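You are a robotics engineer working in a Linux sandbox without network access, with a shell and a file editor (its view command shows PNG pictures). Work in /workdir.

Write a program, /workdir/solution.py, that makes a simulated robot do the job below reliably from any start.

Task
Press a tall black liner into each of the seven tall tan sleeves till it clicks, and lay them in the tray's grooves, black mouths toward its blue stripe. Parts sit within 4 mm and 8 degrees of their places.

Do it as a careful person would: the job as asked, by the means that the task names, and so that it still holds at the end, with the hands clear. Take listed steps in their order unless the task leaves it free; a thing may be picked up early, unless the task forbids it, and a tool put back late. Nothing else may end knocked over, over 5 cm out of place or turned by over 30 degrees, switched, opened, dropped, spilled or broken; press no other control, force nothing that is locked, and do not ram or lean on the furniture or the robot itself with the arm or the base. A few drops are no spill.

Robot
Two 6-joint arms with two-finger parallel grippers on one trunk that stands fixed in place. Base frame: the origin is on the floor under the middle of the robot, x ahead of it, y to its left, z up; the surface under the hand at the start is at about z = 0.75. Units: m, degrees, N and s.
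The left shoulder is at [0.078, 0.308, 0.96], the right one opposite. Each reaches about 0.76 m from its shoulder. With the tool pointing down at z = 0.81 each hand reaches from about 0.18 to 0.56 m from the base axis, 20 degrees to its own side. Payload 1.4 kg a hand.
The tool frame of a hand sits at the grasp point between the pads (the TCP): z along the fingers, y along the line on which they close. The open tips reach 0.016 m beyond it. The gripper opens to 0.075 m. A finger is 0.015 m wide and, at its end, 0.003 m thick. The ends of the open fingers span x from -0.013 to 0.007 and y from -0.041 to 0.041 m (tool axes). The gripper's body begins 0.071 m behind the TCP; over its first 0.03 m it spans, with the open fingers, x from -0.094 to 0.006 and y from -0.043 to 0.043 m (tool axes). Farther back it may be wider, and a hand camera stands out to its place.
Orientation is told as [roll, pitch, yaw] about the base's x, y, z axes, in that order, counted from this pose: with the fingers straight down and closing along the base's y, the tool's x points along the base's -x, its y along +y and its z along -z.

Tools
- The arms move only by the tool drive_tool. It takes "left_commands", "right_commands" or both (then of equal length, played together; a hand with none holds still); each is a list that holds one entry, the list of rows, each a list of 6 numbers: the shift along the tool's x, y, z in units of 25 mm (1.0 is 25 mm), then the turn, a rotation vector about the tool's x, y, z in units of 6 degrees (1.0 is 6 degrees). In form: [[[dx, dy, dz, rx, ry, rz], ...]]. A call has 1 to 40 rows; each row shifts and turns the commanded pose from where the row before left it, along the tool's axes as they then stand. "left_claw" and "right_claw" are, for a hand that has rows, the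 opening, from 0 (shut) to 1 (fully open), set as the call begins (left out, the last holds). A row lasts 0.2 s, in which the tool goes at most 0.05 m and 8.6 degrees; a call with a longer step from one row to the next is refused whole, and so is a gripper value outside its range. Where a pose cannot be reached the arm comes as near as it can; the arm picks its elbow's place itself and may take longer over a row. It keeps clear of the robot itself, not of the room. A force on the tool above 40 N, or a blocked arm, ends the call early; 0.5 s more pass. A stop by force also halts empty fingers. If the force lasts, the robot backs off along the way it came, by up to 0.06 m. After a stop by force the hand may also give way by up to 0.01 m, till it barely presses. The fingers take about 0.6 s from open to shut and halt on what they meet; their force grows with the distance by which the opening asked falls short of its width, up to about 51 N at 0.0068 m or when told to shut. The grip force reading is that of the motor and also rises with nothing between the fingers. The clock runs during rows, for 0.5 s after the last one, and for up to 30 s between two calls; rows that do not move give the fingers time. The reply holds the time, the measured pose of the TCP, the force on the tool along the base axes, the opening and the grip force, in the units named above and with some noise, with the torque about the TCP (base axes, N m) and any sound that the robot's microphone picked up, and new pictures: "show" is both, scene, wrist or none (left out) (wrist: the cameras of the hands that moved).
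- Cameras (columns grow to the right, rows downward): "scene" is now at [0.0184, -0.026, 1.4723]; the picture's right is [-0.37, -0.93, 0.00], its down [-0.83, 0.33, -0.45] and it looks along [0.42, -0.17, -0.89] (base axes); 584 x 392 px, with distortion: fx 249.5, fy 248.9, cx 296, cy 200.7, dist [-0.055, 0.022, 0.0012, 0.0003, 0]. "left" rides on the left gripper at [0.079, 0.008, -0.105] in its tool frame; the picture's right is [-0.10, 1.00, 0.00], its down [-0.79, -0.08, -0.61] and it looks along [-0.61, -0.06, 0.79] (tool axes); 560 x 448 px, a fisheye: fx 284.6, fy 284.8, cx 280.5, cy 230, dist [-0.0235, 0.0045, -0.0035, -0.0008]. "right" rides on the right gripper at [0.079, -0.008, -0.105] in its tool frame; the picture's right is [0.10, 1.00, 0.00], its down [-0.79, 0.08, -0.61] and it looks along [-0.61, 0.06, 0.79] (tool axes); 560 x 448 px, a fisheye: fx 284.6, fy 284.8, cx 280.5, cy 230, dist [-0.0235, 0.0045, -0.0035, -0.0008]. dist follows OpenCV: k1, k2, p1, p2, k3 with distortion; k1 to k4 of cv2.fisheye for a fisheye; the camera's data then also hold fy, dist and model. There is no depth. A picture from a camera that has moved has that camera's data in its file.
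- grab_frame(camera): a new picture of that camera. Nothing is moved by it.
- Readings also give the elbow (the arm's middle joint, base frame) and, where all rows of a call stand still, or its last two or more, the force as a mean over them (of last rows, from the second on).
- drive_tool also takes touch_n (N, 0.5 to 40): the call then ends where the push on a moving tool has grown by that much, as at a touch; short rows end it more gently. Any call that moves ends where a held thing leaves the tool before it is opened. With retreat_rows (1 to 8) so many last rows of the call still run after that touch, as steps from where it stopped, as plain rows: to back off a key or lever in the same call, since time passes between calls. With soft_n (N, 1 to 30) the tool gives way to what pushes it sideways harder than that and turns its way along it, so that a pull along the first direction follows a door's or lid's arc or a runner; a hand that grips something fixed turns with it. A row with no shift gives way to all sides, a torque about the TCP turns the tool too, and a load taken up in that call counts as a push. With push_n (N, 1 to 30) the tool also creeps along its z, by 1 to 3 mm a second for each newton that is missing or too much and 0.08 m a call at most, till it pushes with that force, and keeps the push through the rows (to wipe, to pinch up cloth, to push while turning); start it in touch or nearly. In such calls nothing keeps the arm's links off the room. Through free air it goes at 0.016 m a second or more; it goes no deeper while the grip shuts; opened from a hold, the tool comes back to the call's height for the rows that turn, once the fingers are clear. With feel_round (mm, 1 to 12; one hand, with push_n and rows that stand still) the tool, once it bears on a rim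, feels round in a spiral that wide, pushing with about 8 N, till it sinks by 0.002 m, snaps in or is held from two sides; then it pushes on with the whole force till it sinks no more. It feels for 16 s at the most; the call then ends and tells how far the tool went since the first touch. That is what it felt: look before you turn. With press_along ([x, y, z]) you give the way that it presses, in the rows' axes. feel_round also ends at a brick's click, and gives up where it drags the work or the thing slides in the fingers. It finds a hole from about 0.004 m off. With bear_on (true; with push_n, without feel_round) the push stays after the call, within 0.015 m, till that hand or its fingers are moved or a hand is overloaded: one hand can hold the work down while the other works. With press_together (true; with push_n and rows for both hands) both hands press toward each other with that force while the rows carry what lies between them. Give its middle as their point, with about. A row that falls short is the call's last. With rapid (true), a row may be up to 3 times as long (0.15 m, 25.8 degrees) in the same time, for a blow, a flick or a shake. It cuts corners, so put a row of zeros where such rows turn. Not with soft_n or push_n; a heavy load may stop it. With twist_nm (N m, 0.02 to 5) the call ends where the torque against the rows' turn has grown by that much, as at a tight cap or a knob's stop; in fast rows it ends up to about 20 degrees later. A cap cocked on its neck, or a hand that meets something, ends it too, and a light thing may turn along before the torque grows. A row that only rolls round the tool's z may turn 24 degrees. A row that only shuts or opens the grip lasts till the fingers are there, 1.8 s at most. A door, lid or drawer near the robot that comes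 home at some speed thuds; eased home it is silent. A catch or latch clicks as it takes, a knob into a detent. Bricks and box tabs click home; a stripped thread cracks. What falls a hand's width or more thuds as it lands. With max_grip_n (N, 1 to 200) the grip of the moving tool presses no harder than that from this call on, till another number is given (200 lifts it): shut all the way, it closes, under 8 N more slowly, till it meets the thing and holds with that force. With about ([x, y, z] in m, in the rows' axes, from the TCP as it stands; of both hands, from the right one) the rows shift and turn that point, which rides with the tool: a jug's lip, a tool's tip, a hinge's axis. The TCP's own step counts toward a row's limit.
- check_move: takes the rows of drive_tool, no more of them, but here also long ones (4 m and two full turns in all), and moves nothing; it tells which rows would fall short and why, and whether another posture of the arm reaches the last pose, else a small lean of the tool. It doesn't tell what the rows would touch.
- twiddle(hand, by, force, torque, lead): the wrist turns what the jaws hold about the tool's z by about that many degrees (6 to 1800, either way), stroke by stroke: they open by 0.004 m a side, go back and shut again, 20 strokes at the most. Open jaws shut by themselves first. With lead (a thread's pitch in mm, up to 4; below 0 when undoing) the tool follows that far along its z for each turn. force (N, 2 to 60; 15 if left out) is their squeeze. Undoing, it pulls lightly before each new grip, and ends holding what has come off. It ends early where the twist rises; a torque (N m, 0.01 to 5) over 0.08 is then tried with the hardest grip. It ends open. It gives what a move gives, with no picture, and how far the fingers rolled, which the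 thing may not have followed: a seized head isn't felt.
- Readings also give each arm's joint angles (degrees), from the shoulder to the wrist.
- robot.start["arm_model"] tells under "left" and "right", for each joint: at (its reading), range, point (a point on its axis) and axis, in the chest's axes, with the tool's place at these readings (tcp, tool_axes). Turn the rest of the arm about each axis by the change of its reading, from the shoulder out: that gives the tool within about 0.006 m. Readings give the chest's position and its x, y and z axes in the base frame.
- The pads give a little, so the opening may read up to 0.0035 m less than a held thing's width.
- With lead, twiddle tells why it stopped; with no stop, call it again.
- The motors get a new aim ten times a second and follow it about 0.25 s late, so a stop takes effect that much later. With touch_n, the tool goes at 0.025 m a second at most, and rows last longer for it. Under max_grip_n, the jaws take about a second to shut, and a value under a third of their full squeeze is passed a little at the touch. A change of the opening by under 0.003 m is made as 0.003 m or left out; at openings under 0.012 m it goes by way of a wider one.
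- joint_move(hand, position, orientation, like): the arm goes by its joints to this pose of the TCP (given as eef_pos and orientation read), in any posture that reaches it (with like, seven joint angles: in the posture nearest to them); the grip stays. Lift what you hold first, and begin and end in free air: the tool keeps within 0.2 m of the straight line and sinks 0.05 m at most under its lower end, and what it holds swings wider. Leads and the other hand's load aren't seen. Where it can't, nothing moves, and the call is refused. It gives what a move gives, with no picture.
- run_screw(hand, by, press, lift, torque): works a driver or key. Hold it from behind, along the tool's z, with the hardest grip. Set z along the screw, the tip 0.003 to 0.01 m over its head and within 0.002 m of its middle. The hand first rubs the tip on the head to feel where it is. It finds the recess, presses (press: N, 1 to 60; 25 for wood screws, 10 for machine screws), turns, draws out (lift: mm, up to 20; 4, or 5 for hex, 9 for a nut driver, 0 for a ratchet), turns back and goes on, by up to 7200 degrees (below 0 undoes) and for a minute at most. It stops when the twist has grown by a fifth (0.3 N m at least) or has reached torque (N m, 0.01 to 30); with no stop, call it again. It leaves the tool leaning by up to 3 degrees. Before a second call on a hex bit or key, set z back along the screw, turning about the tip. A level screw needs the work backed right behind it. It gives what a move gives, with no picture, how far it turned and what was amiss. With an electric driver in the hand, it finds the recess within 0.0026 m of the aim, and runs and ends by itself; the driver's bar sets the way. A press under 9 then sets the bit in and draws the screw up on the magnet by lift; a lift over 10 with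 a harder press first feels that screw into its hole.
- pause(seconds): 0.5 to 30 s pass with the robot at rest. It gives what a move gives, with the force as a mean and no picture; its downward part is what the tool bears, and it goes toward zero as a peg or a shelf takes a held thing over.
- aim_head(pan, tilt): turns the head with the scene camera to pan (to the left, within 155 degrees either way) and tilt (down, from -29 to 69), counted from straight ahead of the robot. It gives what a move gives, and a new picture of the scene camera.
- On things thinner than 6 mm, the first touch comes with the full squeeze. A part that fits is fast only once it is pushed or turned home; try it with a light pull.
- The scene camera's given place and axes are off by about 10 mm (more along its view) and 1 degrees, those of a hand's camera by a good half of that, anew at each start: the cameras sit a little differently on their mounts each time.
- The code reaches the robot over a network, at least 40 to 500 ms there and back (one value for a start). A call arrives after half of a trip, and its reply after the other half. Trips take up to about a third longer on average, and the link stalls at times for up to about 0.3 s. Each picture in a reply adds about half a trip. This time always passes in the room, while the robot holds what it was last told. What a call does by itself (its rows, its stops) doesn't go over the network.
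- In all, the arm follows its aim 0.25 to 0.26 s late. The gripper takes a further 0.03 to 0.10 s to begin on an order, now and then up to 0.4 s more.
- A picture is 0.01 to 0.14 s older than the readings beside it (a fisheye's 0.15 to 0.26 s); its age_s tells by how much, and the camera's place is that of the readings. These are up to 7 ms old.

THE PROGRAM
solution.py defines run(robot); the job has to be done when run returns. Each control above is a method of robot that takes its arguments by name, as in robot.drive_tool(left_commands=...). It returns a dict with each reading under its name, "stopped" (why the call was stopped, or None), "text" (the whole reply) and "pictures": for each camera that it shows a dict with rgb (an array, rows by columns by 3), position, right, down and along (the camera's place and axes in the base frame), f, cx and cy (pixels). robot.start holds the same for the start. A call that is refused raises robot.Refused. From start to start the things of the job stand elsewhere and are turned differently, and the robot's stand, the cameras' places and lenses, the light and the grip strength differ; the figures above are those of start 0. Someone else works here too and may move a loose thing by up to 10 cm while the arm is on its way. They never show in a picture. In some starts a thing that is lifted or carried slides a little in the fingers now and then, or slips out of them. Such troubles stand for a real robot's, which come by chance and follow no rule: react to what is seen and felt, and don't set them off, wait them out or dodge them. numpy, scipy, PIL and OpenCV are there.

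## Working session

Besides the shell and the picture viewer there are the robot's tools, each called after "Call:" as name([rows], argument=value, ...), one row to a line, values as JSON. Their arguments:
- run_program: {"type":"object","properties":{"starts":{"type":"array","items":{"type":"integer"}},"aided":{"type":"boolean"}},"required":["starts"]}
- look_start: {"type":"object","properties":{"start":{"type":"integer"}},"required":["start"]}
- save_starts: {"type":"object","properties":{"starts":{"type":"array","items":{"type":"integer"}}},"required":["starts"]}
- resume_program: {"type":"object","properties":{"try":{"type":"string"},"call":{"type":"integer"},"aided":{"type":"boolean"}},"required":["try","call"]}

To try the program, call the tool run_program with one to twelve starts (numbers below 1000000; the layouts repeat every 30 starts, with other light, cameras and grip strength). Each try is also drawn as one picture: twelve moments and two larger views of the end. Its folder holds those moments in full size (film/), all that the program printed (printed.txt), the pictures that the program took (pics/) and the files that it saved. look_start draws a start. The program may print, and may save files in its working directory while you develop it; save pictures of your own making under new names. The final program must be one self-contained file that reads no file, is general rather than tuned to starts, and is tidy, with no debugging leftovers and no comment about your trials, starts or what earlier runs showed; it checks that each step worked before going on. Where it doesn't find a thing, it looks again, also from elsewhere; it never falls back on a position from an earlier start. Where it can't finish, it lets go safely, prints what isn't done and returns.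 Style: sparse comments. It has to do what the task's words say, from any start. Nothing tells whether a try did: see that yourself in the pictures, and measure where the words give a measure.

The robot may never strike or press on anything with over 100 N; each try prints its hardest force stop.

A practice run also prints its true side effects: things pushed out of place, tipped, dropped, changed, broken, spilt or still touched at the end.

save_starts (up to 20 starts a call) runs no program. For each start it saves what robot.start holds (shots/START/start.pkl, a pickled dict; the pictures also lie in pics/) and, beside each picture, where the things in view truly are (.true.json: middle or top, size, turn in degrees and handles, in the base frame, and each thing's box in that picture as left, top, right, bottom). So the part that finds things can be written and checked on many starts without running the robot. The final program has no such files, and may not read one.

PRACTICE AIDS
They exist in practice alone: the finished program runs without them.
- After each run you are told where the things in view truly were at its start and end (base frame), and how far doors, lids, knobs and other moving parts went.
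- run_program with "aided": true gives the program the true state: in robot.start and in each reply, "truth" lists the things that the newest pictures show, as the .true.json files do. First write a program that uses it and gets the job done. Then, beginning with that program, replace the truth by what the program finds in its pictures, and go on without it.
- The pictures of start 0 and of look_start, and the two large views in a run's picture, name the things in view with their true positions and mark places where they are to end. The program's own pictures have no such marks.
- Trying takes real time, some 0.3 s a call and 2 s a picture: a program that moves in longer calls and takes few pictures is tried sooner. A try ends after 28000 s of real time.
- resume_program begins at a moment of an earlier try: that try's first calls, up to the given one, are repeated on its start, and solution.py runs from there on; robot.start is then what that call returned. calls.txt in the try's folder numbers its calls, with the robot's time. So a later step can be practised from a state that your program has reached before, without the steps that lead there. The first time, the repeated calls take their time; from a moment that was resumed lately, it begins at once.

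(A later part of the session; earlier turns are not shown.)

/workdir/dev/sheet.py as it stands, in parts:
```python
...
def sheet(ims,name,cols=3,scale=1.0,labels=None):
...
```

```bash
cd /workdir; ls; ls src dev runs; wc -l src/*.py; cat src/m0_geom.py
```

```text
dev
lay.py
pics
runs
shots
solution.py
src
start0
view
dev:
a1.py
a2.py
a3.py
a4.py
a5.py
a6.py
a7.py
a8.py
base.py
cam.py
e1.py
e2.py
e3.py
e4.py
kin.py
lib.py
sheet.py
t1.py
t2.py

runs:
002_start1
004_start0
005_start0
005_start30
006_start0
007_start0

src:
m0_geom.py
m1_view.py
  138 src/m0_geom.py
  364 src/m1_view.py
  502 total
"""Presses a liner into each of seven sleeves and lays the cases in the grooved tray.

The arms' readings are off by degrees, so both arms are first calibrated with their hand cameras
against the tray, the rack and the nest. Poses are 4x4 matrices in a frame whose table top is at TABLE.
"""
import cv2
import numpy as np
from scipy.spatial.transform import Rotation

TABLE = 0.75
EX, EY, UP = np.eye(3)
DEG = np.pi / 180


class Trouble(Exception):
    """A step did not work."""


# ---------------------------------------------------------------- geometry

def unit(v):
    v = np.asarray(v, float)
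    return v / (np.linalg.norm(v, axis=-1, keepdims=True) + 1e-12)


def norm(v):
    return np.linalg.norm(v, axis=-1)


def dot(a, b):
    return np.sum(np.multiply(a, b), axis=-1)


def rot(v):
    v = np.asarray(v, float)
    return Rotation.from_rotvec(v.reshape(-1, 3)).as_matrix().reshape(v.shape[:-1] + (3, 3))


def rotvec(R):
    return Rotation.from_matrix(R.reshape(-1, 3, 3)).as_rotvec().reshape(R.shape[:-2] + (3,))


def about(axis, angle):
    return rot(np.asarray(angle, float)[..., None] * axis)


def pose(R=np.eye(3), p=np.zeros(3)):
    R, p = np.asarray(R, float), np.asarray(p, float)
    T = np.zeros(np.broadcast_shapes(R.shape[:-2], p.shape[:-1]) + (4, 4))
    T[..., :3, :3], T[..., :3, 3], T[..., 3, 3] = R, p, 1
    return T


def inverse(T):
    R = np.swapaxes(T[..., :3, :3], -1, -2)
    return pose(R, -turned(R, T[..., :3, 3]))


def turned(R, v):
    return np.einsum('...ij,...j->...i', R[..., :3, :3], v)


def carried(T, points):
    return points @ np.swapaxes(T[..., :3, :3], -1, -2) + T[..., None, :3, 3]


def shifted(T, d):
    return pose(T[..., :3, :3], T[..., :3, 3] + d)


def twist(x):
    return pose(rot(x[..., 3:6]), x[..., :3])


def between(A, B, t):
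    t = np.asarray(t, float)[..., None]
    return pose(A[:3, :3] @ rot(t * rotvec(A[:3, :3].T @ B[:3, :3])), A[:3, 3] + t * (B[:3, 3] - A[:3, 3]))


def heading(yaw):
    return np.stack([np.cos(yaw), np.sin(yaw), np.zeros_like(yaw)], -1)


def grid(*axes):
    return np.stack(np.meshgrid(*axes, indexing='ij'), -1).reshape(-1, len(axes))


# ---------------------------------------------------------------- arm kinematics

DOWNWARD = np.diag([-1.0, 1.0, -1.0])
FLANGE = np.array([[0.0, 0, 1], [0, 1, 0], [-1, 0, 0]])
HIP, UPPER_ARM, FOREARM, WRIST = 0.02, 0.264, np.array([0.245, 0, 0.06]), 0.0741
WRIST_TO_TCP = np.array([0.044, 0, 0.1663])
LOWEST = np.array([-145, -88, -88, -88, -88, -118]) * DEG
HIGHEST = np.array([145, 118, 85, 88, 88, 118]) * DEG


def chain(q):
    """Elbow, wrist pitch joint, wrist frame and tool pose in the shoulder's frame."""
    swing = about(UP, q[..., 0])
    R1, R2, R3 = (swing @ about(EY, np.sum(q[..., 1:k], -1)) for k in (2, 3, 4))
    elbow = HIP * swing[..., 0] + UPPER_ARM * R1[..., 2]
    pitch = elbow + R2 @ FOREARM
    wrist = pose(R3, pitch + WRIST * R3[..., 0])
    R = R3 @ about(UP, q[..., 4]) @ about(EX, q[..., 5]) @ FLANGE
    return elbow, pitch, wrist, pose(R, wrist[..., :3, 3] + R @ WRIST_TO_TCP)


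def forward(q):
    return chain(q)[3]


def backward(T):
    """Joint angles with the elbow up, and the reach that is left over."""
    w = T[..., :3, 3] - T[..., :3, :3] @ WRIST_TO_TCP
    swing = np.arctan2(w[..., 1], w[..., 0])
    M = about(UP, -swing) @ T[..., :3, :3] @ FLANGE.T
    pitch = np.arctan2(-M[..., 2, 0], M[..., 0, 0])
    pitch = np.where(pitch < -np.pi / 2, pitch + 2 * np.pi, pitch)
    r = np.hypot(w[..., 0], w[..., 1]) - HIP - WRIST * np.cos(pitch)
    z = w[..., 2] + WRIST * np.sin(pitch)
    span, fore = np.hypot(r, z), norm(FOREARM)
    bend = np.arccos(np.clip((span ** 2 - UPPER_ARM ** 2 - fore ** 2) / (2 * UPPER_ARM * fore), -1, 1))
    shoulder = np.arctan2(r, z) - np.arctan2(fore * np.sin(bend), UPPER_ARM + fore * np.cos(bend))
    elbow = bend - np.arctan2(FOREARM[0], FOREARM[2])
    q = [swing, shoulder, elbow, pitch - shoulder - elbow,
         np.arcsin(np.clip(M[..., 1, 0], -1, 1)), np.arctan2(-M[..., 1, 2], M[..., 1, 1])]
    return np.stack(q, -1), UPPER_ARM + fore - span


def read_joints(reply, side):
    q = (np.delete(reply[side + '_joint angles'], 2) - np.array([0, 0, 90, 0, 90, 0])) * DEG
    return q * ([1, 1, 1, 1, -1, 1] if side == 'right' else [-1, 1, 1, 1, 1, -1])


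def read_pose(reply, side):
    R = Rotation.from_euler('xyz', reply[side + '_orientation'], degrees=True).as_matrix()
    return pose(R @ DOWNWARD, reply[side + '_eef_pos'])
```

```bash
cd /workdir; cat src/m1_view.py
```

```text
# ---------------------------------------------------------------- pictures and edge fits

FINGER_BACK = np.array([[6.9, 3.1, 14], [6.8, 4.3, 8], [6.8, 5.7, 0], [6.7, 7.5, -10], [6.9, 11.4, -20],
                        [6.9, 15.6, -30], [6.8, 20.0, -40], [7.1, 23.6, -50]]) / 1000
FINGER_SLOPE = np.array([[-10.1, 0.1, 10], [-19.2, 0.3, 0], [-28.9, 1.0, -10], [-37.6, 1.6, -20],
                         [-46.2, 2.1, -30]]) / 1000
FINGER_END = np.array([[7, 0, 16], [7, 3, 16], [-4, 0, 16], [-4, 3, 16]]) / 1000
FINGER_ROOT = np.array([[7, 25, -58], [7, 26, -68], [7, 3, -68], [-62, 3, -45], [-62, 25, -68]]) / 1000


def on_finger(points, opening, side):
    return (points + EY * opening / 2) * [1, side, 1]


def finger_edges(opening):
    rows = []
    for side in (-1, 1):
        for line, outward in ((FINGER_BACK, side), (FINGER_SLOPE, -side)):
            line = on_finger(line, opening, side)
            rows += [(a + t * (b - a), unit(b - a), outward * EY) for a, b in zip(line, line[1:]) for t in (0.25, 0.75)]
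        rows += 4 * [(on_finger(FINGER_END[:2].mean(0), opening, side), EY, np.array([0.6, 0, 0.8]))]
    return np.swapaxes(np.array(rows), 0, 1)


def sample(image, uv):
    flat = np.asarray(uv, np.float32).reshape(-1, 2)
    count = len(flat)
    flat = np.vstack([flat, np.zeros((-count % 1024 + 1024, 2), np.float32)]).reshape(-1, 1024, 2)
    values = cv2.remap(image, flat, None, cv2.INTER_LINEAR).reshape((-1,) + image.shape[2:])
    return values[:count].reshape(np.shape(uv)[:-1] + image.shape[2:])


def linearised(misfit, x, scale):
    """Robust normal equations of a function that takes a batch of parameter vectors."""
    r = misfit(x + np.vstack([np.zeros(len(x)), 1e-6 * np.eye(len(x))]))
    J = (r[1:] - r[0]) / 1e-6
    weighted = J / (scale ** 2 + 2 * r[0] ** 2)
    return weighted @ J.T, weighted @ r[0]


class View:
    """A hand camera's picture. T is the camera's pose, tool the hand's, free the pixels that show the room."""

    def __init__(self, arm, reply):
        picture = reply['pictures'][arm.side]
        self.arm, self.opening = arm, reply[arm.side + '_opening']
        self.joints, self.rest = arm.readings(reply)
        self.slack = np.zeros(6)
        self.focal = np.array([picture['f'], picture['fy']])
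        self.middle = np.array([picture['cx'], picture['cy']])
        self.lens = np.r_[np.asarray(picture['dist'], float)[::-1], 1]
        self.rgb = cv2.GaussianBlur(picture['rgb'].astype(np.float32), (0, 0), 0.7)
        self.red, _, blue = cv2.split(self.rgb)
        self.light = np.maximum(self.red, blue)
        self.warmth = self.red - blue
        self.marks, self.finger_marks = {}, None
        self.place()

    def place(self, margin=3):
        self.tool = self.arm.true_pose(self.joints + self.slack) @ self.rest
        self.T = self.tool @ self.arm.mount()
        self.lit = np.zeros(self.red.shape, np.uint8)
        cv2.circle(self.lit, tuple(int(c) for c in self.middle), int(1.06 * self.focal[0]), 1, -1)
        self.lit[:2], self.lit[-2:], self.lit[:, :2], self.lit[:, -2:] = 0, 0, 0, 0
        hand = np.zeros_like(self.lit)
        for side in (-1, 1):
            for piece in (np.vstack([FINGER_END, FINGER_BACK[:4], FINGER_SLOPE[:3]]),
                          np.vstack([FINGER_BACK[3:], FINGER_SLOPE[2:], FINGER_ROOT])):
                self.fill(hand, carried(self.tool, on_finger(piece, self.opening, side)))
        self.fill(hand, carried(self.tool, grid([-0.07, 0.007], np.linspace(-0.05, 0.05, 7), [-0.066, -0.09])))
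        hand[int(self.pixels(carried(self.tool, np.array([[0.007, 0, -0.075]])))[0, 1]):] = 1
        hand = cv2.dilate(hand, cv2.getStructuringElement(cv2.MORPH_ELLIPSE, (2 * margin + 1,) * 2))
        self.free = (self.lit & (1 - hand)).astype(np.float32)

    def fill(self, mask, points, value=1):
        cv2.fillConvexPoly(mask, cv2.convexHull(np.round(self.pixels(points)).astype(np.int32)), value)

    def pixels(self, points, T=None):
        q = carried(inverse(self.T if T is None else T), np.asarray(points))
        r = np.hypot(q[..., 0], q[..., 1]) + 1e-12
        angle = np.minimum(np.arctan2(r, q[..., 2]), 1.4)
        return self.middle + self.focal * q[..., :2] * (angle * np.polyval(self.lens, angle ** 2) / r)[..., None]

    def values(self, image, points):
        return sample(image, self.pixels(points))

    def sees(self, points):
        return self.values(self.free, points) > 0.99

    def across(self, points, tangents, outward):
        """The pixels of edge points and their unit normals, pointing out of the thing."""
        at = self.pixels(points)
        normal = unit(self.pixels(points + 1e-4 * tangents) - at)[..., ::-1] * [1, -1]
        return at, normal * np.where(dot(normal, self.pixels(points + 1e-4 * outward) - at) < 0, -1, 1)[..., None]

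    def edges(self, image, at, normal, reach, least, mask=None):
        """Seeks along each normal where the image falls most. Gives: in view, found, and the pixel."""
        steps = np.arange(-reach - 1, reach + 1.01, 0.5)
        line = at[:, None] + normal[:, None] * steps[:, None]
        along = normal[:, None, ::-1] * [1, -1]
        profile = (sample(image, line - along) + sample(image, line) + sample(image, line + along)) / 3
        free = sample(self.free if mask is None else mask, line) > 0.99
        fall = (profile[:, :-2] - profile[:, 2:]) * (free[:, :-2] & free[:, 2:])
        best = np.clip(np.argmax(fall * (1 - 0.4 * (steps[1:-1] / reach) ** 2), 1), 1, len(steps) - 4)
        rows = np.arange(len(at))
        a, b, c = (fall[rows, best + k] for k in (-1, 0, 1))
        offset = steps[best + 1] + np.clip(0.25 * (a - c) / np.minimum(a - 2 * b + c, -1e-6), -0.5, 0.5)
        seen = free[:, len(steps) // 2 - 2:len(steps) // 2 + 3].all(1)
        found = seen & (b > least) & (b > 0.9 * np.maximum(a, c)) & (np.minimum(a, c) > 0)
        return seen, found, at + normal * offset[:, None]


# ---------------------------------------------------------------- the fixtures

def rectangle(x, y, half_x, half_y, sign=1):
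    rows = []
    for side in (-1, 1):
        rows += [((x + side * half_x, y + t, 0), sign * side * EX) for t in spaced(half_y)]
        rows += [((x + t, y + side * half_y, 0), sign * side * EY) for t in spaced(half_x)]
    return rows


def spaced(half, step=0.007):
    return np.linspace(0.003 - half, half - 0.003, max(2, int(2 * half / step)))


def hole(x, y, radius):
    return [((x + radius * d[0], y + radius * d[1], 0), -d) for d in heading(np.arange(8) * np.pi / 4)]


class Fixture:
    """A bright block on the table, known by the edges of its top. where is (x, y, yaw)."""

    def __init__(self, half, height, inner_edges, loose=True):
        self.half, self.top, self.loose = np.array(half), TABLE + height, loose
        outline = rectangle(0, 0, *half)
        self.points, self.outward = np.swapaxes(np.array(outline + inner_edges, float), 0, 1)
        self.outline = np.arange(len(self.points)) < len(outline)
        self.where = None

    def frame(self, where=None):
        where = self.where if where is None else where
        return pose(about(UP, where[..., 2]), where * [1, 1, 0] + self.top * UP)

    def across(self, view):
        T = self.frame()
        outward = turned(T, self.outward)
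        return view.across(carried(T, self.points), np.cross(UP, outward), outward)

    def guesses(self, view, scales=(1,)):
        """The likeliest places in a picture, from a template match on its top view."""
        cell, corner = 0.003, np.array([0.08, -0.62])
        xy = corner + cell * np.moveaxis(np.mgrid[:250, :380], 0, -1)
        uv = view.pixels(np.dstack([xy, np.full(xy.shape[:2], self.top)]))
        free = (sample(view.free, uv) > 0.99).astype(np.float32)
        bright = np.log(sample(view.red, uv) + 25)
        bright = cv2.GaussianBlur(np.clip(bright - np.median(bright[free > 0]), 0, 0.6) * free, (0, 0), 1)
        bright += 0.3 * (1 - cv2.GaussianBlur(free, (0, 0), 1))
        size = int(norm(self.half) * 1.25 / cell) + 4
        depths = np.where(self.outline, 0.005, 0.003)[:, None]
        best, choice = np.full(free.shape, -1, np.float32), np.zeros(free.shape + (2,))
        for scale, yaw in grid(scales, np.arange(-180, 180, 4) * DEG):
            kernel = np.zeros((2 * size + 1,) * 2, np.float32)
            for sign in (-1, 1):
                p = (self.points + sign * depths * self.outward) @ about(UP, yaw).T * scale
                np.add.at(kernel, tuple(np.round(p[:, :2] / cell).astype(int).T + size), -sign / len(p))
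            score = cv2.filter2D(bright, -1, kernel)
            choice[score > best] = yaw, scale
            best = np.maximum(best, score)
        for _ in range(4):
            i, j = np.unravel_index(np.argmax(best), best.shape)
            yield np.r_[xy[i, j], choice[i, j, 0]]
            best[max(i - 8, 0):i + 9, max(j - 8, 0):j + 9] = -1


GROOVES = 0.044 * np.arange(-3, 4)


def fixtures():
    """The tray's stripe lies toward its own -y."""
    holes = [(x, 0.026) for x in (-0.078, -0.026, 0.026, 0.078)] + [(x, -0.026) for x in (-0.052, 0, 0.052)]
    return (Fixture((0.165, 0.05), 0.012, rectangle(0, -0.042, 0.158, 0.005, -1)),
            Fixture((0.104, 0.052), 0.016, [e for x, y in holes for e in hole(x, y, 0.0107)]),
            Fixture((0.03, 0.03), 0.02, [], loose=False))


# ---------------------------------------------------------------- calibration

ARM_DOUBT = np.r_[[0.012] * 3, [1.5 * DEG] * 3, [2 * DEG] * 3, [4 * DEG] * 3, [0.007] * 3, [0.7 * DEG] * 3,
                  [0.5 * DEG] * 4]
SLACK = np.array([0.1, 0.08, 0.08, 0.15, 0.15, 0.15]) * DEG


class ArmModel:
    """Turns readings into true poses. errors: base (6), joint zeros (6), camera mount (6), sag (4)."""

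    def __init__(self, start, side):
        self.side, self.sign = side, 1 if side == 'left' else -1
        chest = pose(np.array(start['chest axes']).T, start['chest position'])
        self.shoulder = chest @ pose(p=[0.06, 0.3 * self.sign, 0])
        self.errors = np.zeros(len(ARM_DOUBT))
        picture = start['pictures'][side]
        axes = Rotation.from_matrix(np.array([picture[k] for k in ('right', 'down', 'along')]).T).as_matrix()
        self.nominal_mount = inverse(read_pose(start, side)) @ pose(axes, picture['position'])

    def readings(self, reply):
        """The joint angles, and the small pose that makes up for their rounding."""
        q = read_joints(reply, self.side)
        return q, inverse(self.shoulder @ forward(q)) @ read_pose(reply, self.side)

    def bent(self, q, errors):
        pitch = np.cumsum(q[..., 1:4], -1)
        fore, hand = np.cos(pitch[..., 1]), np.cos(pitch[..., 2]) * np.cos(q[..., 4])
        load = np.stack([np.sin(pitch[..., 0]) + fore - 1.2, fore - 0.7, hand - 0.3,
                         -np.sin(pitch[..., 2]) * np.sin(q[..., 4]) * -1], -1)
        return errors[..., 6:12] + (errors[..., 18:22] * load) @ np.eye(6)[1:5]

    def true_pose(self, q, errors=None):
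        errors = self.errors if errors is None else errors
        return self.shoulder @ twist(errors[..., :6]) @ forward(q + self.bent(q, errors))

    def joints_for(self, T):
        q, spare = backward(inverse(self.shoulder @ twist(self.errors[:6])) @ T)
        return q - self.bent(q - self.errors[6:12], self.errors), spare

    def mount(self, errors=None):
        return self.nominal_mount @ twist((self.errors if errors is None else errors)[..., 12:18])


class Calibration:
    """A filter over both arms' errors and the fixtures' places, fed with the edges in every picture."""

    def __init__(self, arms, fixtures):
        self.arms, self.fixtures = arms, fixtures
        doubt = np.r_[ARM_DOUBT, ARM_DOUBT, np.ones(3 * len(fixtures))]
        self.mean, self.covariance = np.zeros(len(doubt)), np.diag(doubt ** 2)

    def slots(self, thing):
        size = len(ARM_DOUBT)
        if thing in self.arms:
            return size * self.arms.index(thing) + np.arange(size)
        return 2 * size + 3 * self.fixtures.index(thing) + np.arange(3)

    def state(self):
        return np.concatenate([a.errors for a in self.arms]
                              + [np.zeros(3) if f.where is None else f.where for f in self.fixtures])

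    def adopt(self, x):
        for arm in self.arms:
            arm.errors = x[self.slots(arm)].copy()
        for fixture in self.known():
            fixture.where = x[self.slots(fixture)].copy()

    def known(self):
        return [f for f in self.fixtures if f.where is not None]

    def restart(self, fixture, where):
        slots = self.slots(fixture)
        fixture.where, self.mean[slots] = where.copy(), where
        self.covariance[slots], self.covariance[:, slots] = 0, 0
        self.covariance[slots, slots] = [0.01, 0.01, 1]

    def misfit(self, view):
        arm, size = view.arm, len(ARM_DOUBT)

        def residuals(x):
            mount = arm.mount(x[:, :size])
            camera = arm.true_pose(view.joints + x[:, -6:], x[:, :size]) @ view.rest @ mount
            parts = [np.zeros((len(x), 0))]
            for fixture, (chosen, at, normal) in view.marks.items():
                k = size + 3 * self.fixtures.index(fixture)
                points = carried(fixture.frame(x[:, k:k + 3]), fixture.points[chosen])
                parts.append(dot(view.pixels(points, camera) - at, normal))
            if view.finger_marks:
                points, at, normal = view.finger_marks
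                parts.append(dot(view.pixels(points, mount) - at, normal))
            return np.hstack(parts)
        return residuals

    def solve(self, views, scale=0.7, rounds=2, keep=False):
        size = len(self.mean)
        x = np.concatenate([self.state()] + [v.slack for v in views])
        prior = np.diag(np.r_[np.zeros(size), np.tile(SLACK ** -2, len(views))])
        prior[:size, :size] = np.linalg.inv(self.covariance)
        for _ in range(rounds):
            H, g = prior.copy(), prior @ (x - np.r_[self.mean, np.zeros(len(x) - size)])
            for k, view in enumerate(views):
                slots = np.r_[self.slots(view.arm), 2 * len(ARM_DOUBT):size, size + 6 * k + np.arange(6)]
                H_view, g_view = linearised(self.misfit(view), x[slots], scale)
                H[np.ix_(slots, slots)] += H_view
                g[slots] += g_view
            x = x - np.linalg.solve(H, g)
        self.adopt(x)
        for k, view in enumerate(views):
            view.slack = x[size + 6 * k:][:6]
            view.place()
        if keep:
            self.mean, self.covariance = x[:size], np.linalg.inv(H)[:size, :size]

    def mark(self, view, reach, fixtures):
        """Finds the fixtures' edges. Gives for each how many are in view and the share that lies as foreseen."""
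        view.marks, result = {}, {}
        for fixture in fixtures:
            at, normal = fixture.across(view)
            seen, found, pixel = view.edges(view.red, at, normal, reach, 5)
            view.marks[fixture] = found, pixel[found], normal[found]
            result[fixture] = seen.mean(), np.sum(found & (norm(pixel - at) < 0.9)) / max(seen.sum(), 1)
        return result

    def lock(self, view, fixtures, reaches, others=()):
        for reach in reaches:
            self.mark(view, reach, fixtures)
            self.solve([*others, view], max(0.7, reach / 3))
        return self.mark(view, 2, fixtures)

    def aim(self, view, span):
        """Turns the camera's assumed pose until the known fixtures roughly cover their pictures."""
        points, outward = (np.vstack([f(x) for x in self.known()])[::2] for f in (
            lambda x: carried(x.frame(), x.points[x.outline]), lambda x: turned(x.frame(), x.outward[x.outline])))
        image, pivot = cv2.GaussianBlur(np.log(view.red + 25), (0, 0), 2), pose(p=0.13 * UP)
        for step in (span / 6, span / 18):
            tries = view.T @ pivot @ pose(rot(grid(*[np.arange(-6, 7) * step] * 3))) @ inverse(pivot)
            inner, outer = (view.pixels(points + d * outward, tries) for d in (-0.004, 0.004))
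            fall = np.clip(sample(image, inner) - sample(image, outer), -0.3, 0.5)
            view.T = tries[np.argmax(np.sum(fall * sample(view.free, inner) * sample(view.free, outer), 1))]

    def find_fingers(self, view):
        points, tangents, outward = finger_edges(view.opening)
        arm, slots = view.arm, self.slots(view.arm)
        dark, lit = -view.light, view.lit.astype(np.float32)
        if view.finger_marks is None and self.covariance[slots[12], slots[12]] > 0.003 ** 2:
            tries = arm.mount() @ pose(p=grid(*[np.arange(-10, 11) * 0.002] * 2, np.arange(-4, 5) * 0.005))
            inner, outer = (view.pixels(points + d * outward, tries) for d in (-0.0015, 0.0015))
            fall = np.minimum(np.log(sample(view.light, outer) + 15) - np.log(sample(view.light, inner) + 15), 0.8)
            mount = tries[np.argmax(np.sum(fall - sample(view.light, inner) / 200, 1))]
        else:
            mount = arm.mount()
        for reach in (5, 3, 2):
            view.tool = view.T @ inverse(mount)
            at, normal = view.across(carried(view.tool, points), turned(view.tool, tangents), turned(view.tool, outward))
            _, found, pixel = view.edges(dark, at, normal, reach, 5, lit)
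            view.finger_marks = points[found], pixel[found], normal[found]
            H, g = linearised(lambda x: dot(view.pixels(points[found], mount @ twist(x)) - pixel[found], normal[found]),
                              np.zeros(6), reach / 3)
            mount = mount @ twist(-np.linalg.solve(H + np.diag(ARM_DOUBT[12:18] ** -2), g))
        return mount

    def find(self, fixture, view, others=(), scales=(1,)):
        """Seeks a fixture anywhere in the picture; leaves everything as it was if it isn't there."""
        old = fixture.where, self.state(), self.mean.copy(), self.covariance.copy()
        rest = [f for f in self.known() if f is not fixture]
        for where in list(fixture.guesses(view, scales)):
            self.restart(fixture, where)
            in_view, share = self.lock(view, rest + [fixture], (9, 6, 4, 3, 2), others)[fixture]
            if in_view > 0.6 and share > 0.75:
                return True
            fixture.where, self.mean, self.covariance = old[0], old[2].copy(), old[3].copy()
            self.adopt(old[1])
            view.marks.pop(fixture)
            view.slack[:] = 0
            view.place()
        return False
```

```bash
cd /workdir; cat dev/lib.py; cat dev/base.py; cat dev/t2.py; cat dev/sheet.py
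```

```text
import sys,pickle,glob,time,json
src=''.join(open(f).read() for f in sorted(glob.glob('/workdir/src/m*.py')))
open('/tmp/joined.py','w').write(src)
exec(compile(src,'/tmp/joined.py','exec'))
np.set_printoptions(suppress=True,precision=2,linewidth=200)
from sheet import sheet
def truth(s):
    th=[]
    for c in ['scene','right','left']:
        for t in json.load(open(f'/workdir/shots/{s}/pics/000_{c}.true.json'))['things']:
            if not any(u['name']==t['name'] and u['centre']==t['centre'] for u in th): th.append(t)
    return th
import numpy as np, cv2, pickle, time
from scipy.spatial.transform import Rotation as Rot
R0 = np.diag([-1., 1., -1.])
def rpy2R(o): return Rot.from_euler('xyz', o, degrees=True).as_matrix() @ R0
def R2rpy(R): return Rot.from_matrix(R @ R0).as_euler('xyz', degrees=True)
def rotv(v): return Rot.from_rotvec(v).as_matrix()
def logR(R): return Rot.from_matrix(R).as_rotvec()
class Log:
    def __init__(s, robot):
        s.r = robot; s.log = [('start', {}, robot.start)]
    def __call__(s, name, **k):
        try:
            rep = getattr(s.r, name)(**k)
        except s.r.Refused as e:
            print('refused', name, e); return None
        s.log.append((name, k, rep)); return rep
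    def save(s, n='log.pkl'): pickle.dump(s.log, open(n, 'wb'))
from lib import *
for s in range(40):
    st=pickle.load(open(f'../shots/{s}/start.pkl','rb')); t0=time.time()
    arms=[ArmModel(st,'right'),ArmModel(st,'left')]; fx=fixtures(); C=Calibration(arms,fx)
    v=View(arms[0],st); m=C.find_fingers(v); E=inverse(arms[0].nominal_mount)@m; arms[0].errors[12:18]=np.r_[E[:3,3],rotvec(E[:3,:3])]; v.place()
    vl=View(arms[1],st); ml=C.find_fingers(vl)
    ok=[C.find(fx[0],v,scales=(.88,1,1.12))]
    if ok[0]: ok+=[C.find(f,v) for f in fx[1:]]
    tr={t['name']:t for t in truth(s)}; t=tr['striped grooved tray']
    print(s,ok,len(v.finger_marks[0]),len(vl.finger_marks[0]),m[:3,3]*1e3,ml[:3,3]*1e3,'' if not ok[0] else ((fx[0].where-[*t['centre'][:2],t['yaw']*DEG])*[1e3,1e3,1/DEG]), (carried(inverse(fx[1].frame()),fx[2].frame()[None,:3,3])[0,:2]*1e3) if all(ok) else '',round(time.time()-t0,1))
import pickle,sys,numpy as np,cv2
def pics(run):
    log=pickle.load(open(f'/workdir/runs/{run}/log.pkl','rb'))
    out=[]
    for i,(n,k,r) in enumerate(log):
        for c,p in (r.get('pictures') or {}).items(): out.append((i,c,p))
    return out
def sheet(ims,name,cols=3,scale=1.0,labels=None):
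    ims=[cv2.resize(np.ascontiguousarray(i),None,fx=scale,fy=scale,interpolation=cv2.INTER_CUBIC if scale>1 else cv2.INTER_AREA) for i in ims]
    h=max(i.shape[0] for i in ims); w=max(i.shape[1] for i in ims)
    rows=(len(ims)+cols-1)//cols
    W=np.zeros((rows*h,cols*w,3),np.uint8)
    for k,i in enumerate(ims):
        if i.ndim==2: i=np.dstack([i]*3)
        i=i.copy()
        if labels: cv2.putText(i,str(labels[k]),(4,16),0,0.55,(255,255,0),2)
        W[k//cols*h:k//cols*h+i.shape[0],k%cols*w:k%cols*w+i.shape[1]]=i
    cv2.imwrite(f'/workdir/view/{name}.png',W[...,::-1])
```

View /workdir/start0/pics/000_scene.png

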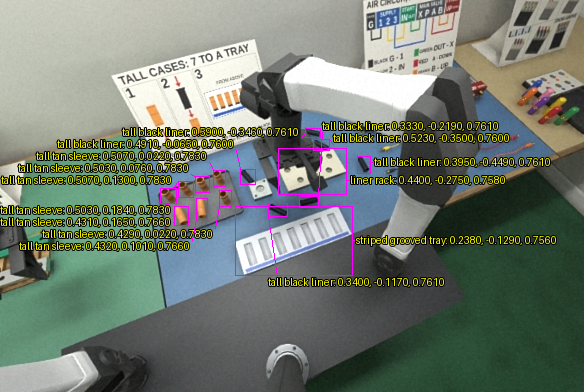

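View /workdir/start0/pics/000_right.png

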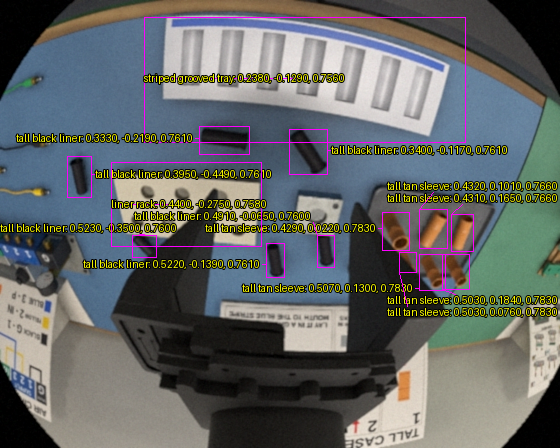

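```bash
cd /workdir; ls view; cat shots/0/pics/000_scene.true.json | head -c 3500; echo; cat dev/e4.py; cat dev/e2.py
```

```text
a.png
b.png
m0.png
m1.png
m2.png
s0_left.png
s0_right.png
s0_scene.png
{"time_s": 0.0, "things": [{"name": "striped grooved tray", "centre": [0.238, -0.129, 0.756], "size": [0.33, 0.1, 0.012], "yaw": -91.0, "tilt": 0, "foot_top_z": [0.75, 0.762], "box": [235, 206, 352, 275]}, {"name": "tall tan sleeve", "centre": [0.503, 0.184, 0.783], "size": [0.023, 0.023, 0.058], "yaw": -89.0, "tilt": 0, "foot_top_z": [0.754, 0.812], "box": [160, 188, 176, 203]}, {"name": "tall tan sleeve", "centre": [0.507, 0.13, 0.783], "size": [0.023, 0.023, 0.058], "yaw": -89.0, "tilt": 0, "foot_top_z": [0.754, 0.812], "box": [178, 181, 193, 197]}, {"name": "tall tan sleeve", "centre": [0.503, 0.076, 0.783], "size": [0.023, 0.023, 0.058], "yaw": -89.0, "tilt": 0, "foot_top_z": [0.754, 0.812], "box": [195, 176, 209, 192]}, {"name": "tall tan sleeve", "centre": [0.507, 0.022, 0.783], "size": [0.023, 0.023, 0.058], "yaw": -89.0, "tilt": 0, "foot_top_z": [0.754, 0.812], "box": [213, 170, 225, 186]}, {"name": "tall tan sleeve", "centre": [0.429, 0.022, 0.783], "size": [0.023, 0.023, 0.058], "yaw": -89.0, "tilt": 0, "foot_top_z": [0.754, 0.812], "box": [219, 190, 231, 206]}, {"name": "tall tan sleeve", "centre": [0.431, 0.165, 0.766], "size": [0.023, 0.023, 0.058], "yaw": -80.0, "tilt": 90, "foot_top_z": [0.754, 0.777], "box": [174, 206, 188, 225]}, {"name": "tall tan sleeve", "centre": [0.432, 0.101, 0.766], "size": [0.023, 0.023, 0.058], "yaw": -95.0, "tilt": 90, "foot_top_z": [0.754, 0.777], "box": [196, 198, 207, 219]}, {"name": "tall black liner", "centre": [0.491, -0.065, 0.76], "size": [0.023, 0.023, 0.055], "yaw": -79.0, "tilt": 88, "foot_top_z": [0.745, 0.775], "box":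 [240, 169, 255, 184]}, {"name": "tall black liner", "centre": [0.34, -0.117, 0.761], "size": [0.023, 0.023, 0.055], "yaw": -140.0, "tilt": 88, "foot_top_z": [0.748, 0.773], "box": [268, 203, 287, 216]}, {"name": "tall black liner", "centre": [0.523, -0.35, 0.76], "size": [0.023, 0.023, 0.055], "yaw": -53.0, "tilt": 88, "foot_top_z": [0.745, 0.775], "box": [313, 139, 329, 150]}, {"name": "tall black liner", "centre": [0.59, -0.346, 0.761], "size": [0.023, 0.023, 0.055], "yaw": -127.0, "tilt": 88, "foot_top_z": [0.748, 0.773], "box": [305, 128, 320, 137]}, {"name": "tall black liner", "centre": [0.333, -0.219, 0.761], "size": [0.023, 0.023, 0.055], "yaw": -95.0, "tilt": 88, "foot_top_z": [0.748, 0.773], "box": [299, 196, 318, 207]}, {"name": "tall black liner", "centre": [0.522, -0.139, 0.761], "size": [0.023, 0.023, 0.055], "yaw": -167.0, "tilt": 88, "foot_top_z": [0.748, 0.773]}, {"name": "tall black liner", "centre": [0.395, -0.449, 0.761], "size": [0.023, 0.023, 0.055], "yaw": -4.0, "tilt": 88, "foot_top_z": [0.748, 0.773], "box": [357, 156, 370, 173]}, {"name": "liner rack", "centre": [0.44, -0.275, 0.758], "size": [0.208, 0.104, 0.016], "yaw": -90.0, "tilt": 0, "foot_top_z": [0.75, 0.766], "box": [278, 148, 346, 194]}]}
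def run(robot):
    L = Log(robot)
    for h, p, park in (('right', (.26,-.13,.86), (.3,-.45,1.0)), ('left', (.27,-.05,.86), (.28,.43,1.0))):
        L('joint_move', hand=h, position=[p[0],p[1],.95], orientation=[0,0,0])
        for o in (1,.7,.4,.15,0):
            L('drive_tool', **{h+'_commands':[[[0]*6]*5], h+'_claw':o})
            for k in range(4):
                L('joint_move', hand=h, position=[p[0]-.04+.02*k,p[1]+.02*k,p[2]+.01*k], orientation=[0,3*k,10*k-15])
                L('drive_tool', **{h+'_commands':[[[0]*6]*3]}, show='wrist')
        L('joint_move', hand=h, position=list(park), orientation=[0,0,0])
    L.save()
def run(robot):
    L = Log(robot)
    rng = np.random.default_rng(1)
    def go(h, p, o, pic=True):
        r = L('joint_move', hand=h, position=list(map(float,p)), orientation=list(map(float,o)))
        if r is None: return False
        L('pause', seconds=0.5)
        if pic: L('grab_frame', camera=h)
        return True
    for h, home, other in (('right', (.3,-.45,1.0), None), ('left', (.28,.43,1.0), None)):
        n = 0
        while n < 45:
            yaw = rng.uniform(-120, 120); pitch = rng.uniform(-35, 45); roll = rng.uniform(-35, 35)
            R = rotv([0,0,np.radians(yaw)]) @ rotv([0,np.radians(pitch),0]) @ rotv([np.radians(roll),0,0]) @ R0
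            p = np.array([rng.uniform(.24,.5), rng.uniform(-.35,.05) if h=='right' else rng.uniform(-.15,.2), rng.uniform(.9,.98)])
            c = p + R @ [.079,0,-.105]
            ok = True
            for T in ([.24,-.13,.76],[.44,-.27,.76]):
                d = R.T @ (np.array(T)-c); d /= np.linalg.norm(d)
                if d @ [-.15,0,.99] < np.cos(np.radians(38)): ok = False
            if not ok: continue
            n += go(h, p, R2rpy(R))
        go(h, home, (0,0,0), False)
    L.save()
```

```bash
cd /workdir; ls runs/004_start0/pics | head -50; cat runs/004_start0/calls.txt | head -40; cat lay.py; cat dev/e1.py
```

```text
000_left.json
000_left.png
000_right.json
000_right.png
000_scene.json
000_scene.png
048_right.json
048_right.png
050_right.json
050_right.png
052_right.json
052_right.png
055_right.json
055_right.png
057_right.json
057_right.png
061_right.json
061_right.png
063_right.json
063_right.png
065_right.json
065_right.png
068_right.json
068_right.png
070_right.json
070_right.png
072_left.json
072_left.png
074_left.json
074_left.png
077_left.json
077_left.png
079_left.json
079_left.png
080_scene.json
080_scene.png
1 1.3 s drive_tool
2 2.6 s drive_tool
3 4.0 s drive_tool
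4 5.4 s drive_tool
5 6.5 s drive_tool
6 7.5 s drive_tool
7 8.4 s drive_tool
8 9.4 s drive_tool
9 10.3 s drive_tool
10 11.3 s drive_tool
11 12.3 s drive_tool
12 13.3 s drive_tool
13 14.2 s drive_tool
14 15.2 s drive_tool
15 16.1 s drive_tool
16 17.2 s drive_tool
17 18.2 s drive_tool
18 19.1 s drive_tool
19 20.1 s drive_tool
20 21.0 s drive_tool
21 22.0 s drive_tool
22 22.9 s drive_tool
23 23.9 s drive_tool
24 24.9 s drive_tool
25 25.9 s drive_tool
26 26.9 s drive_tool
27 27.9 s drive_tool
28 28.8 s drive_tool
29 29.8 s drive_tool
30 30.8 s drive_tool
31 31.7 s drive_tool
32 32.7 s drive_tool
33 33.7 s drive_tool
34 34.7 s drive_tool
35 35.6 s drive_tool
36 36.7 s drive_tool
37 37.7 s drive_tool
38 38.7 s drive_tool
39 39.7 s drive_tool
40 40.7 s drive_tool
import json,pickle,numpy as np
import sys
for s in range(40):
    th=[]
    for c in ['scene','right','left']:
        for t in json.load(open(f'shots/{s}/pics/000_{c}.true.json'))['things']:
            if not any(u['name']==t['name'] and u['centre']==t['centre'] for u in th): th.append(t)
    d=pickle.load(open(f'shots/{s}/start.pkl','rb'))
    sc=d['pictures']['scene']
    print('==',s,'cam',sc['position'],sc['rgb'].shape,sc['f'],'head' if 'head pan, tilt' in d else '', 'R',d['right_eef_pos'],'L',d['left_eef_pos'], d['pictures']['right']['rgb'].shape,d['pictures']['right']['f'],d['pictures']['right']['model'])
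    for n in sorted(set(t['name'] for t in th)):
        print('  ',n,' '.join('(%.3f %.3f %.3f y%d t%d)'%(*t['centre'],t['yaw'],t['tilt']) for t in th if t['name']==n))
def run(robot):
    import os
    print(os.getcwd(), os.listdir('.'))
    L = Log(robot)
    def go(h, p, o, pic=True):
        r = L('joint_move', hand=h, position=list(p), orientation=list(o))
        if r is None: return
        print(h, p, o, '->', r[h+'_eef_pos'], r[h+'_orientation'], r[h+'_joint angles'], r[h+'_ft_force'], r['clock'], r['stopped'])
        if pic: L('grab_frame', camera=h)
    r = L('drive_tool', right_commands=[[[0]*6]*3])
    print(r['text'])
    for i in range(3):
        r = L('drive_tool', right_commands=[[[0]*6]*3]); print(r['right_eef_pos'], r['right_orientation'], r['clock'])
    for d in [1,1,1,1,1,1,1,1,-1,-1,-1,-1,-1,-1,-1,-1,-1,-1]:
        r = L('drive_tool', right_commands=[[[0,d*.04,0,0,0,0]]]); print('y', d, r['right_eef_pos'], r['right_orientation'], r['right_ft_force'], r['clock'])
    for d in [1,1,1,1,1,1,1,1,-1,-1,-1,-1,-1,-1,-1,-1,-1,-1]:
        r = L('drive_tool', right_commands=[[[0,0,d*.04,0,0,0]]]); print('z', d, r['right_eef_pos'], r['right_orientation'], r['right_ft_force'], r['clock'])
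    r = L('grab_frame', camera='right'); print(r['text']); print(r.keys())
    go('right', (.30,-.15,.90), (0,0,0))
    go('right', (.24,-.13,.80), (0,0,0))
    go('right', (.33,-.22,.83), (0,0,0))
    go('right', (.33,-.22,.79), (0,0,90))
    go('right', (.33,-.22,.87), (0,0,0), False)
    go('right', (.44,-.08,.87), (0,0,0))
    go('right', (.44,-.08,.80), (0,0,0))
    go('right', (.44,-.08,.87), (0,-30,0))
    go('right', (.43,.02,.86), (0,-10,30))
    go('right', (.36,-.1,.95), (0,0,0))
    go('left', (.43,.13,.90), (0,0,0))
    go('left', (.43,.13,.83), (0,0,0))
    go('left', (.40,.13,.87), (0,-30,-20))
    go('left', (.35,.13,.95), (0,-30,-90))
    L('grab_frame', camera='scene')
    L.save()
```

```bash
cd /workdir/dev; python -c "
from sheet import *
import cv2
ims=[cv2.imread('/workdir/runs/004_start0/pics/%s.png'%n)[::-1,::-1,::-1] for n in ['048_right','055_right','063_right','065_right','070_right','074_left']]
sheet(ims,'a',3,1.0)
"
```

```text
(no output)
```

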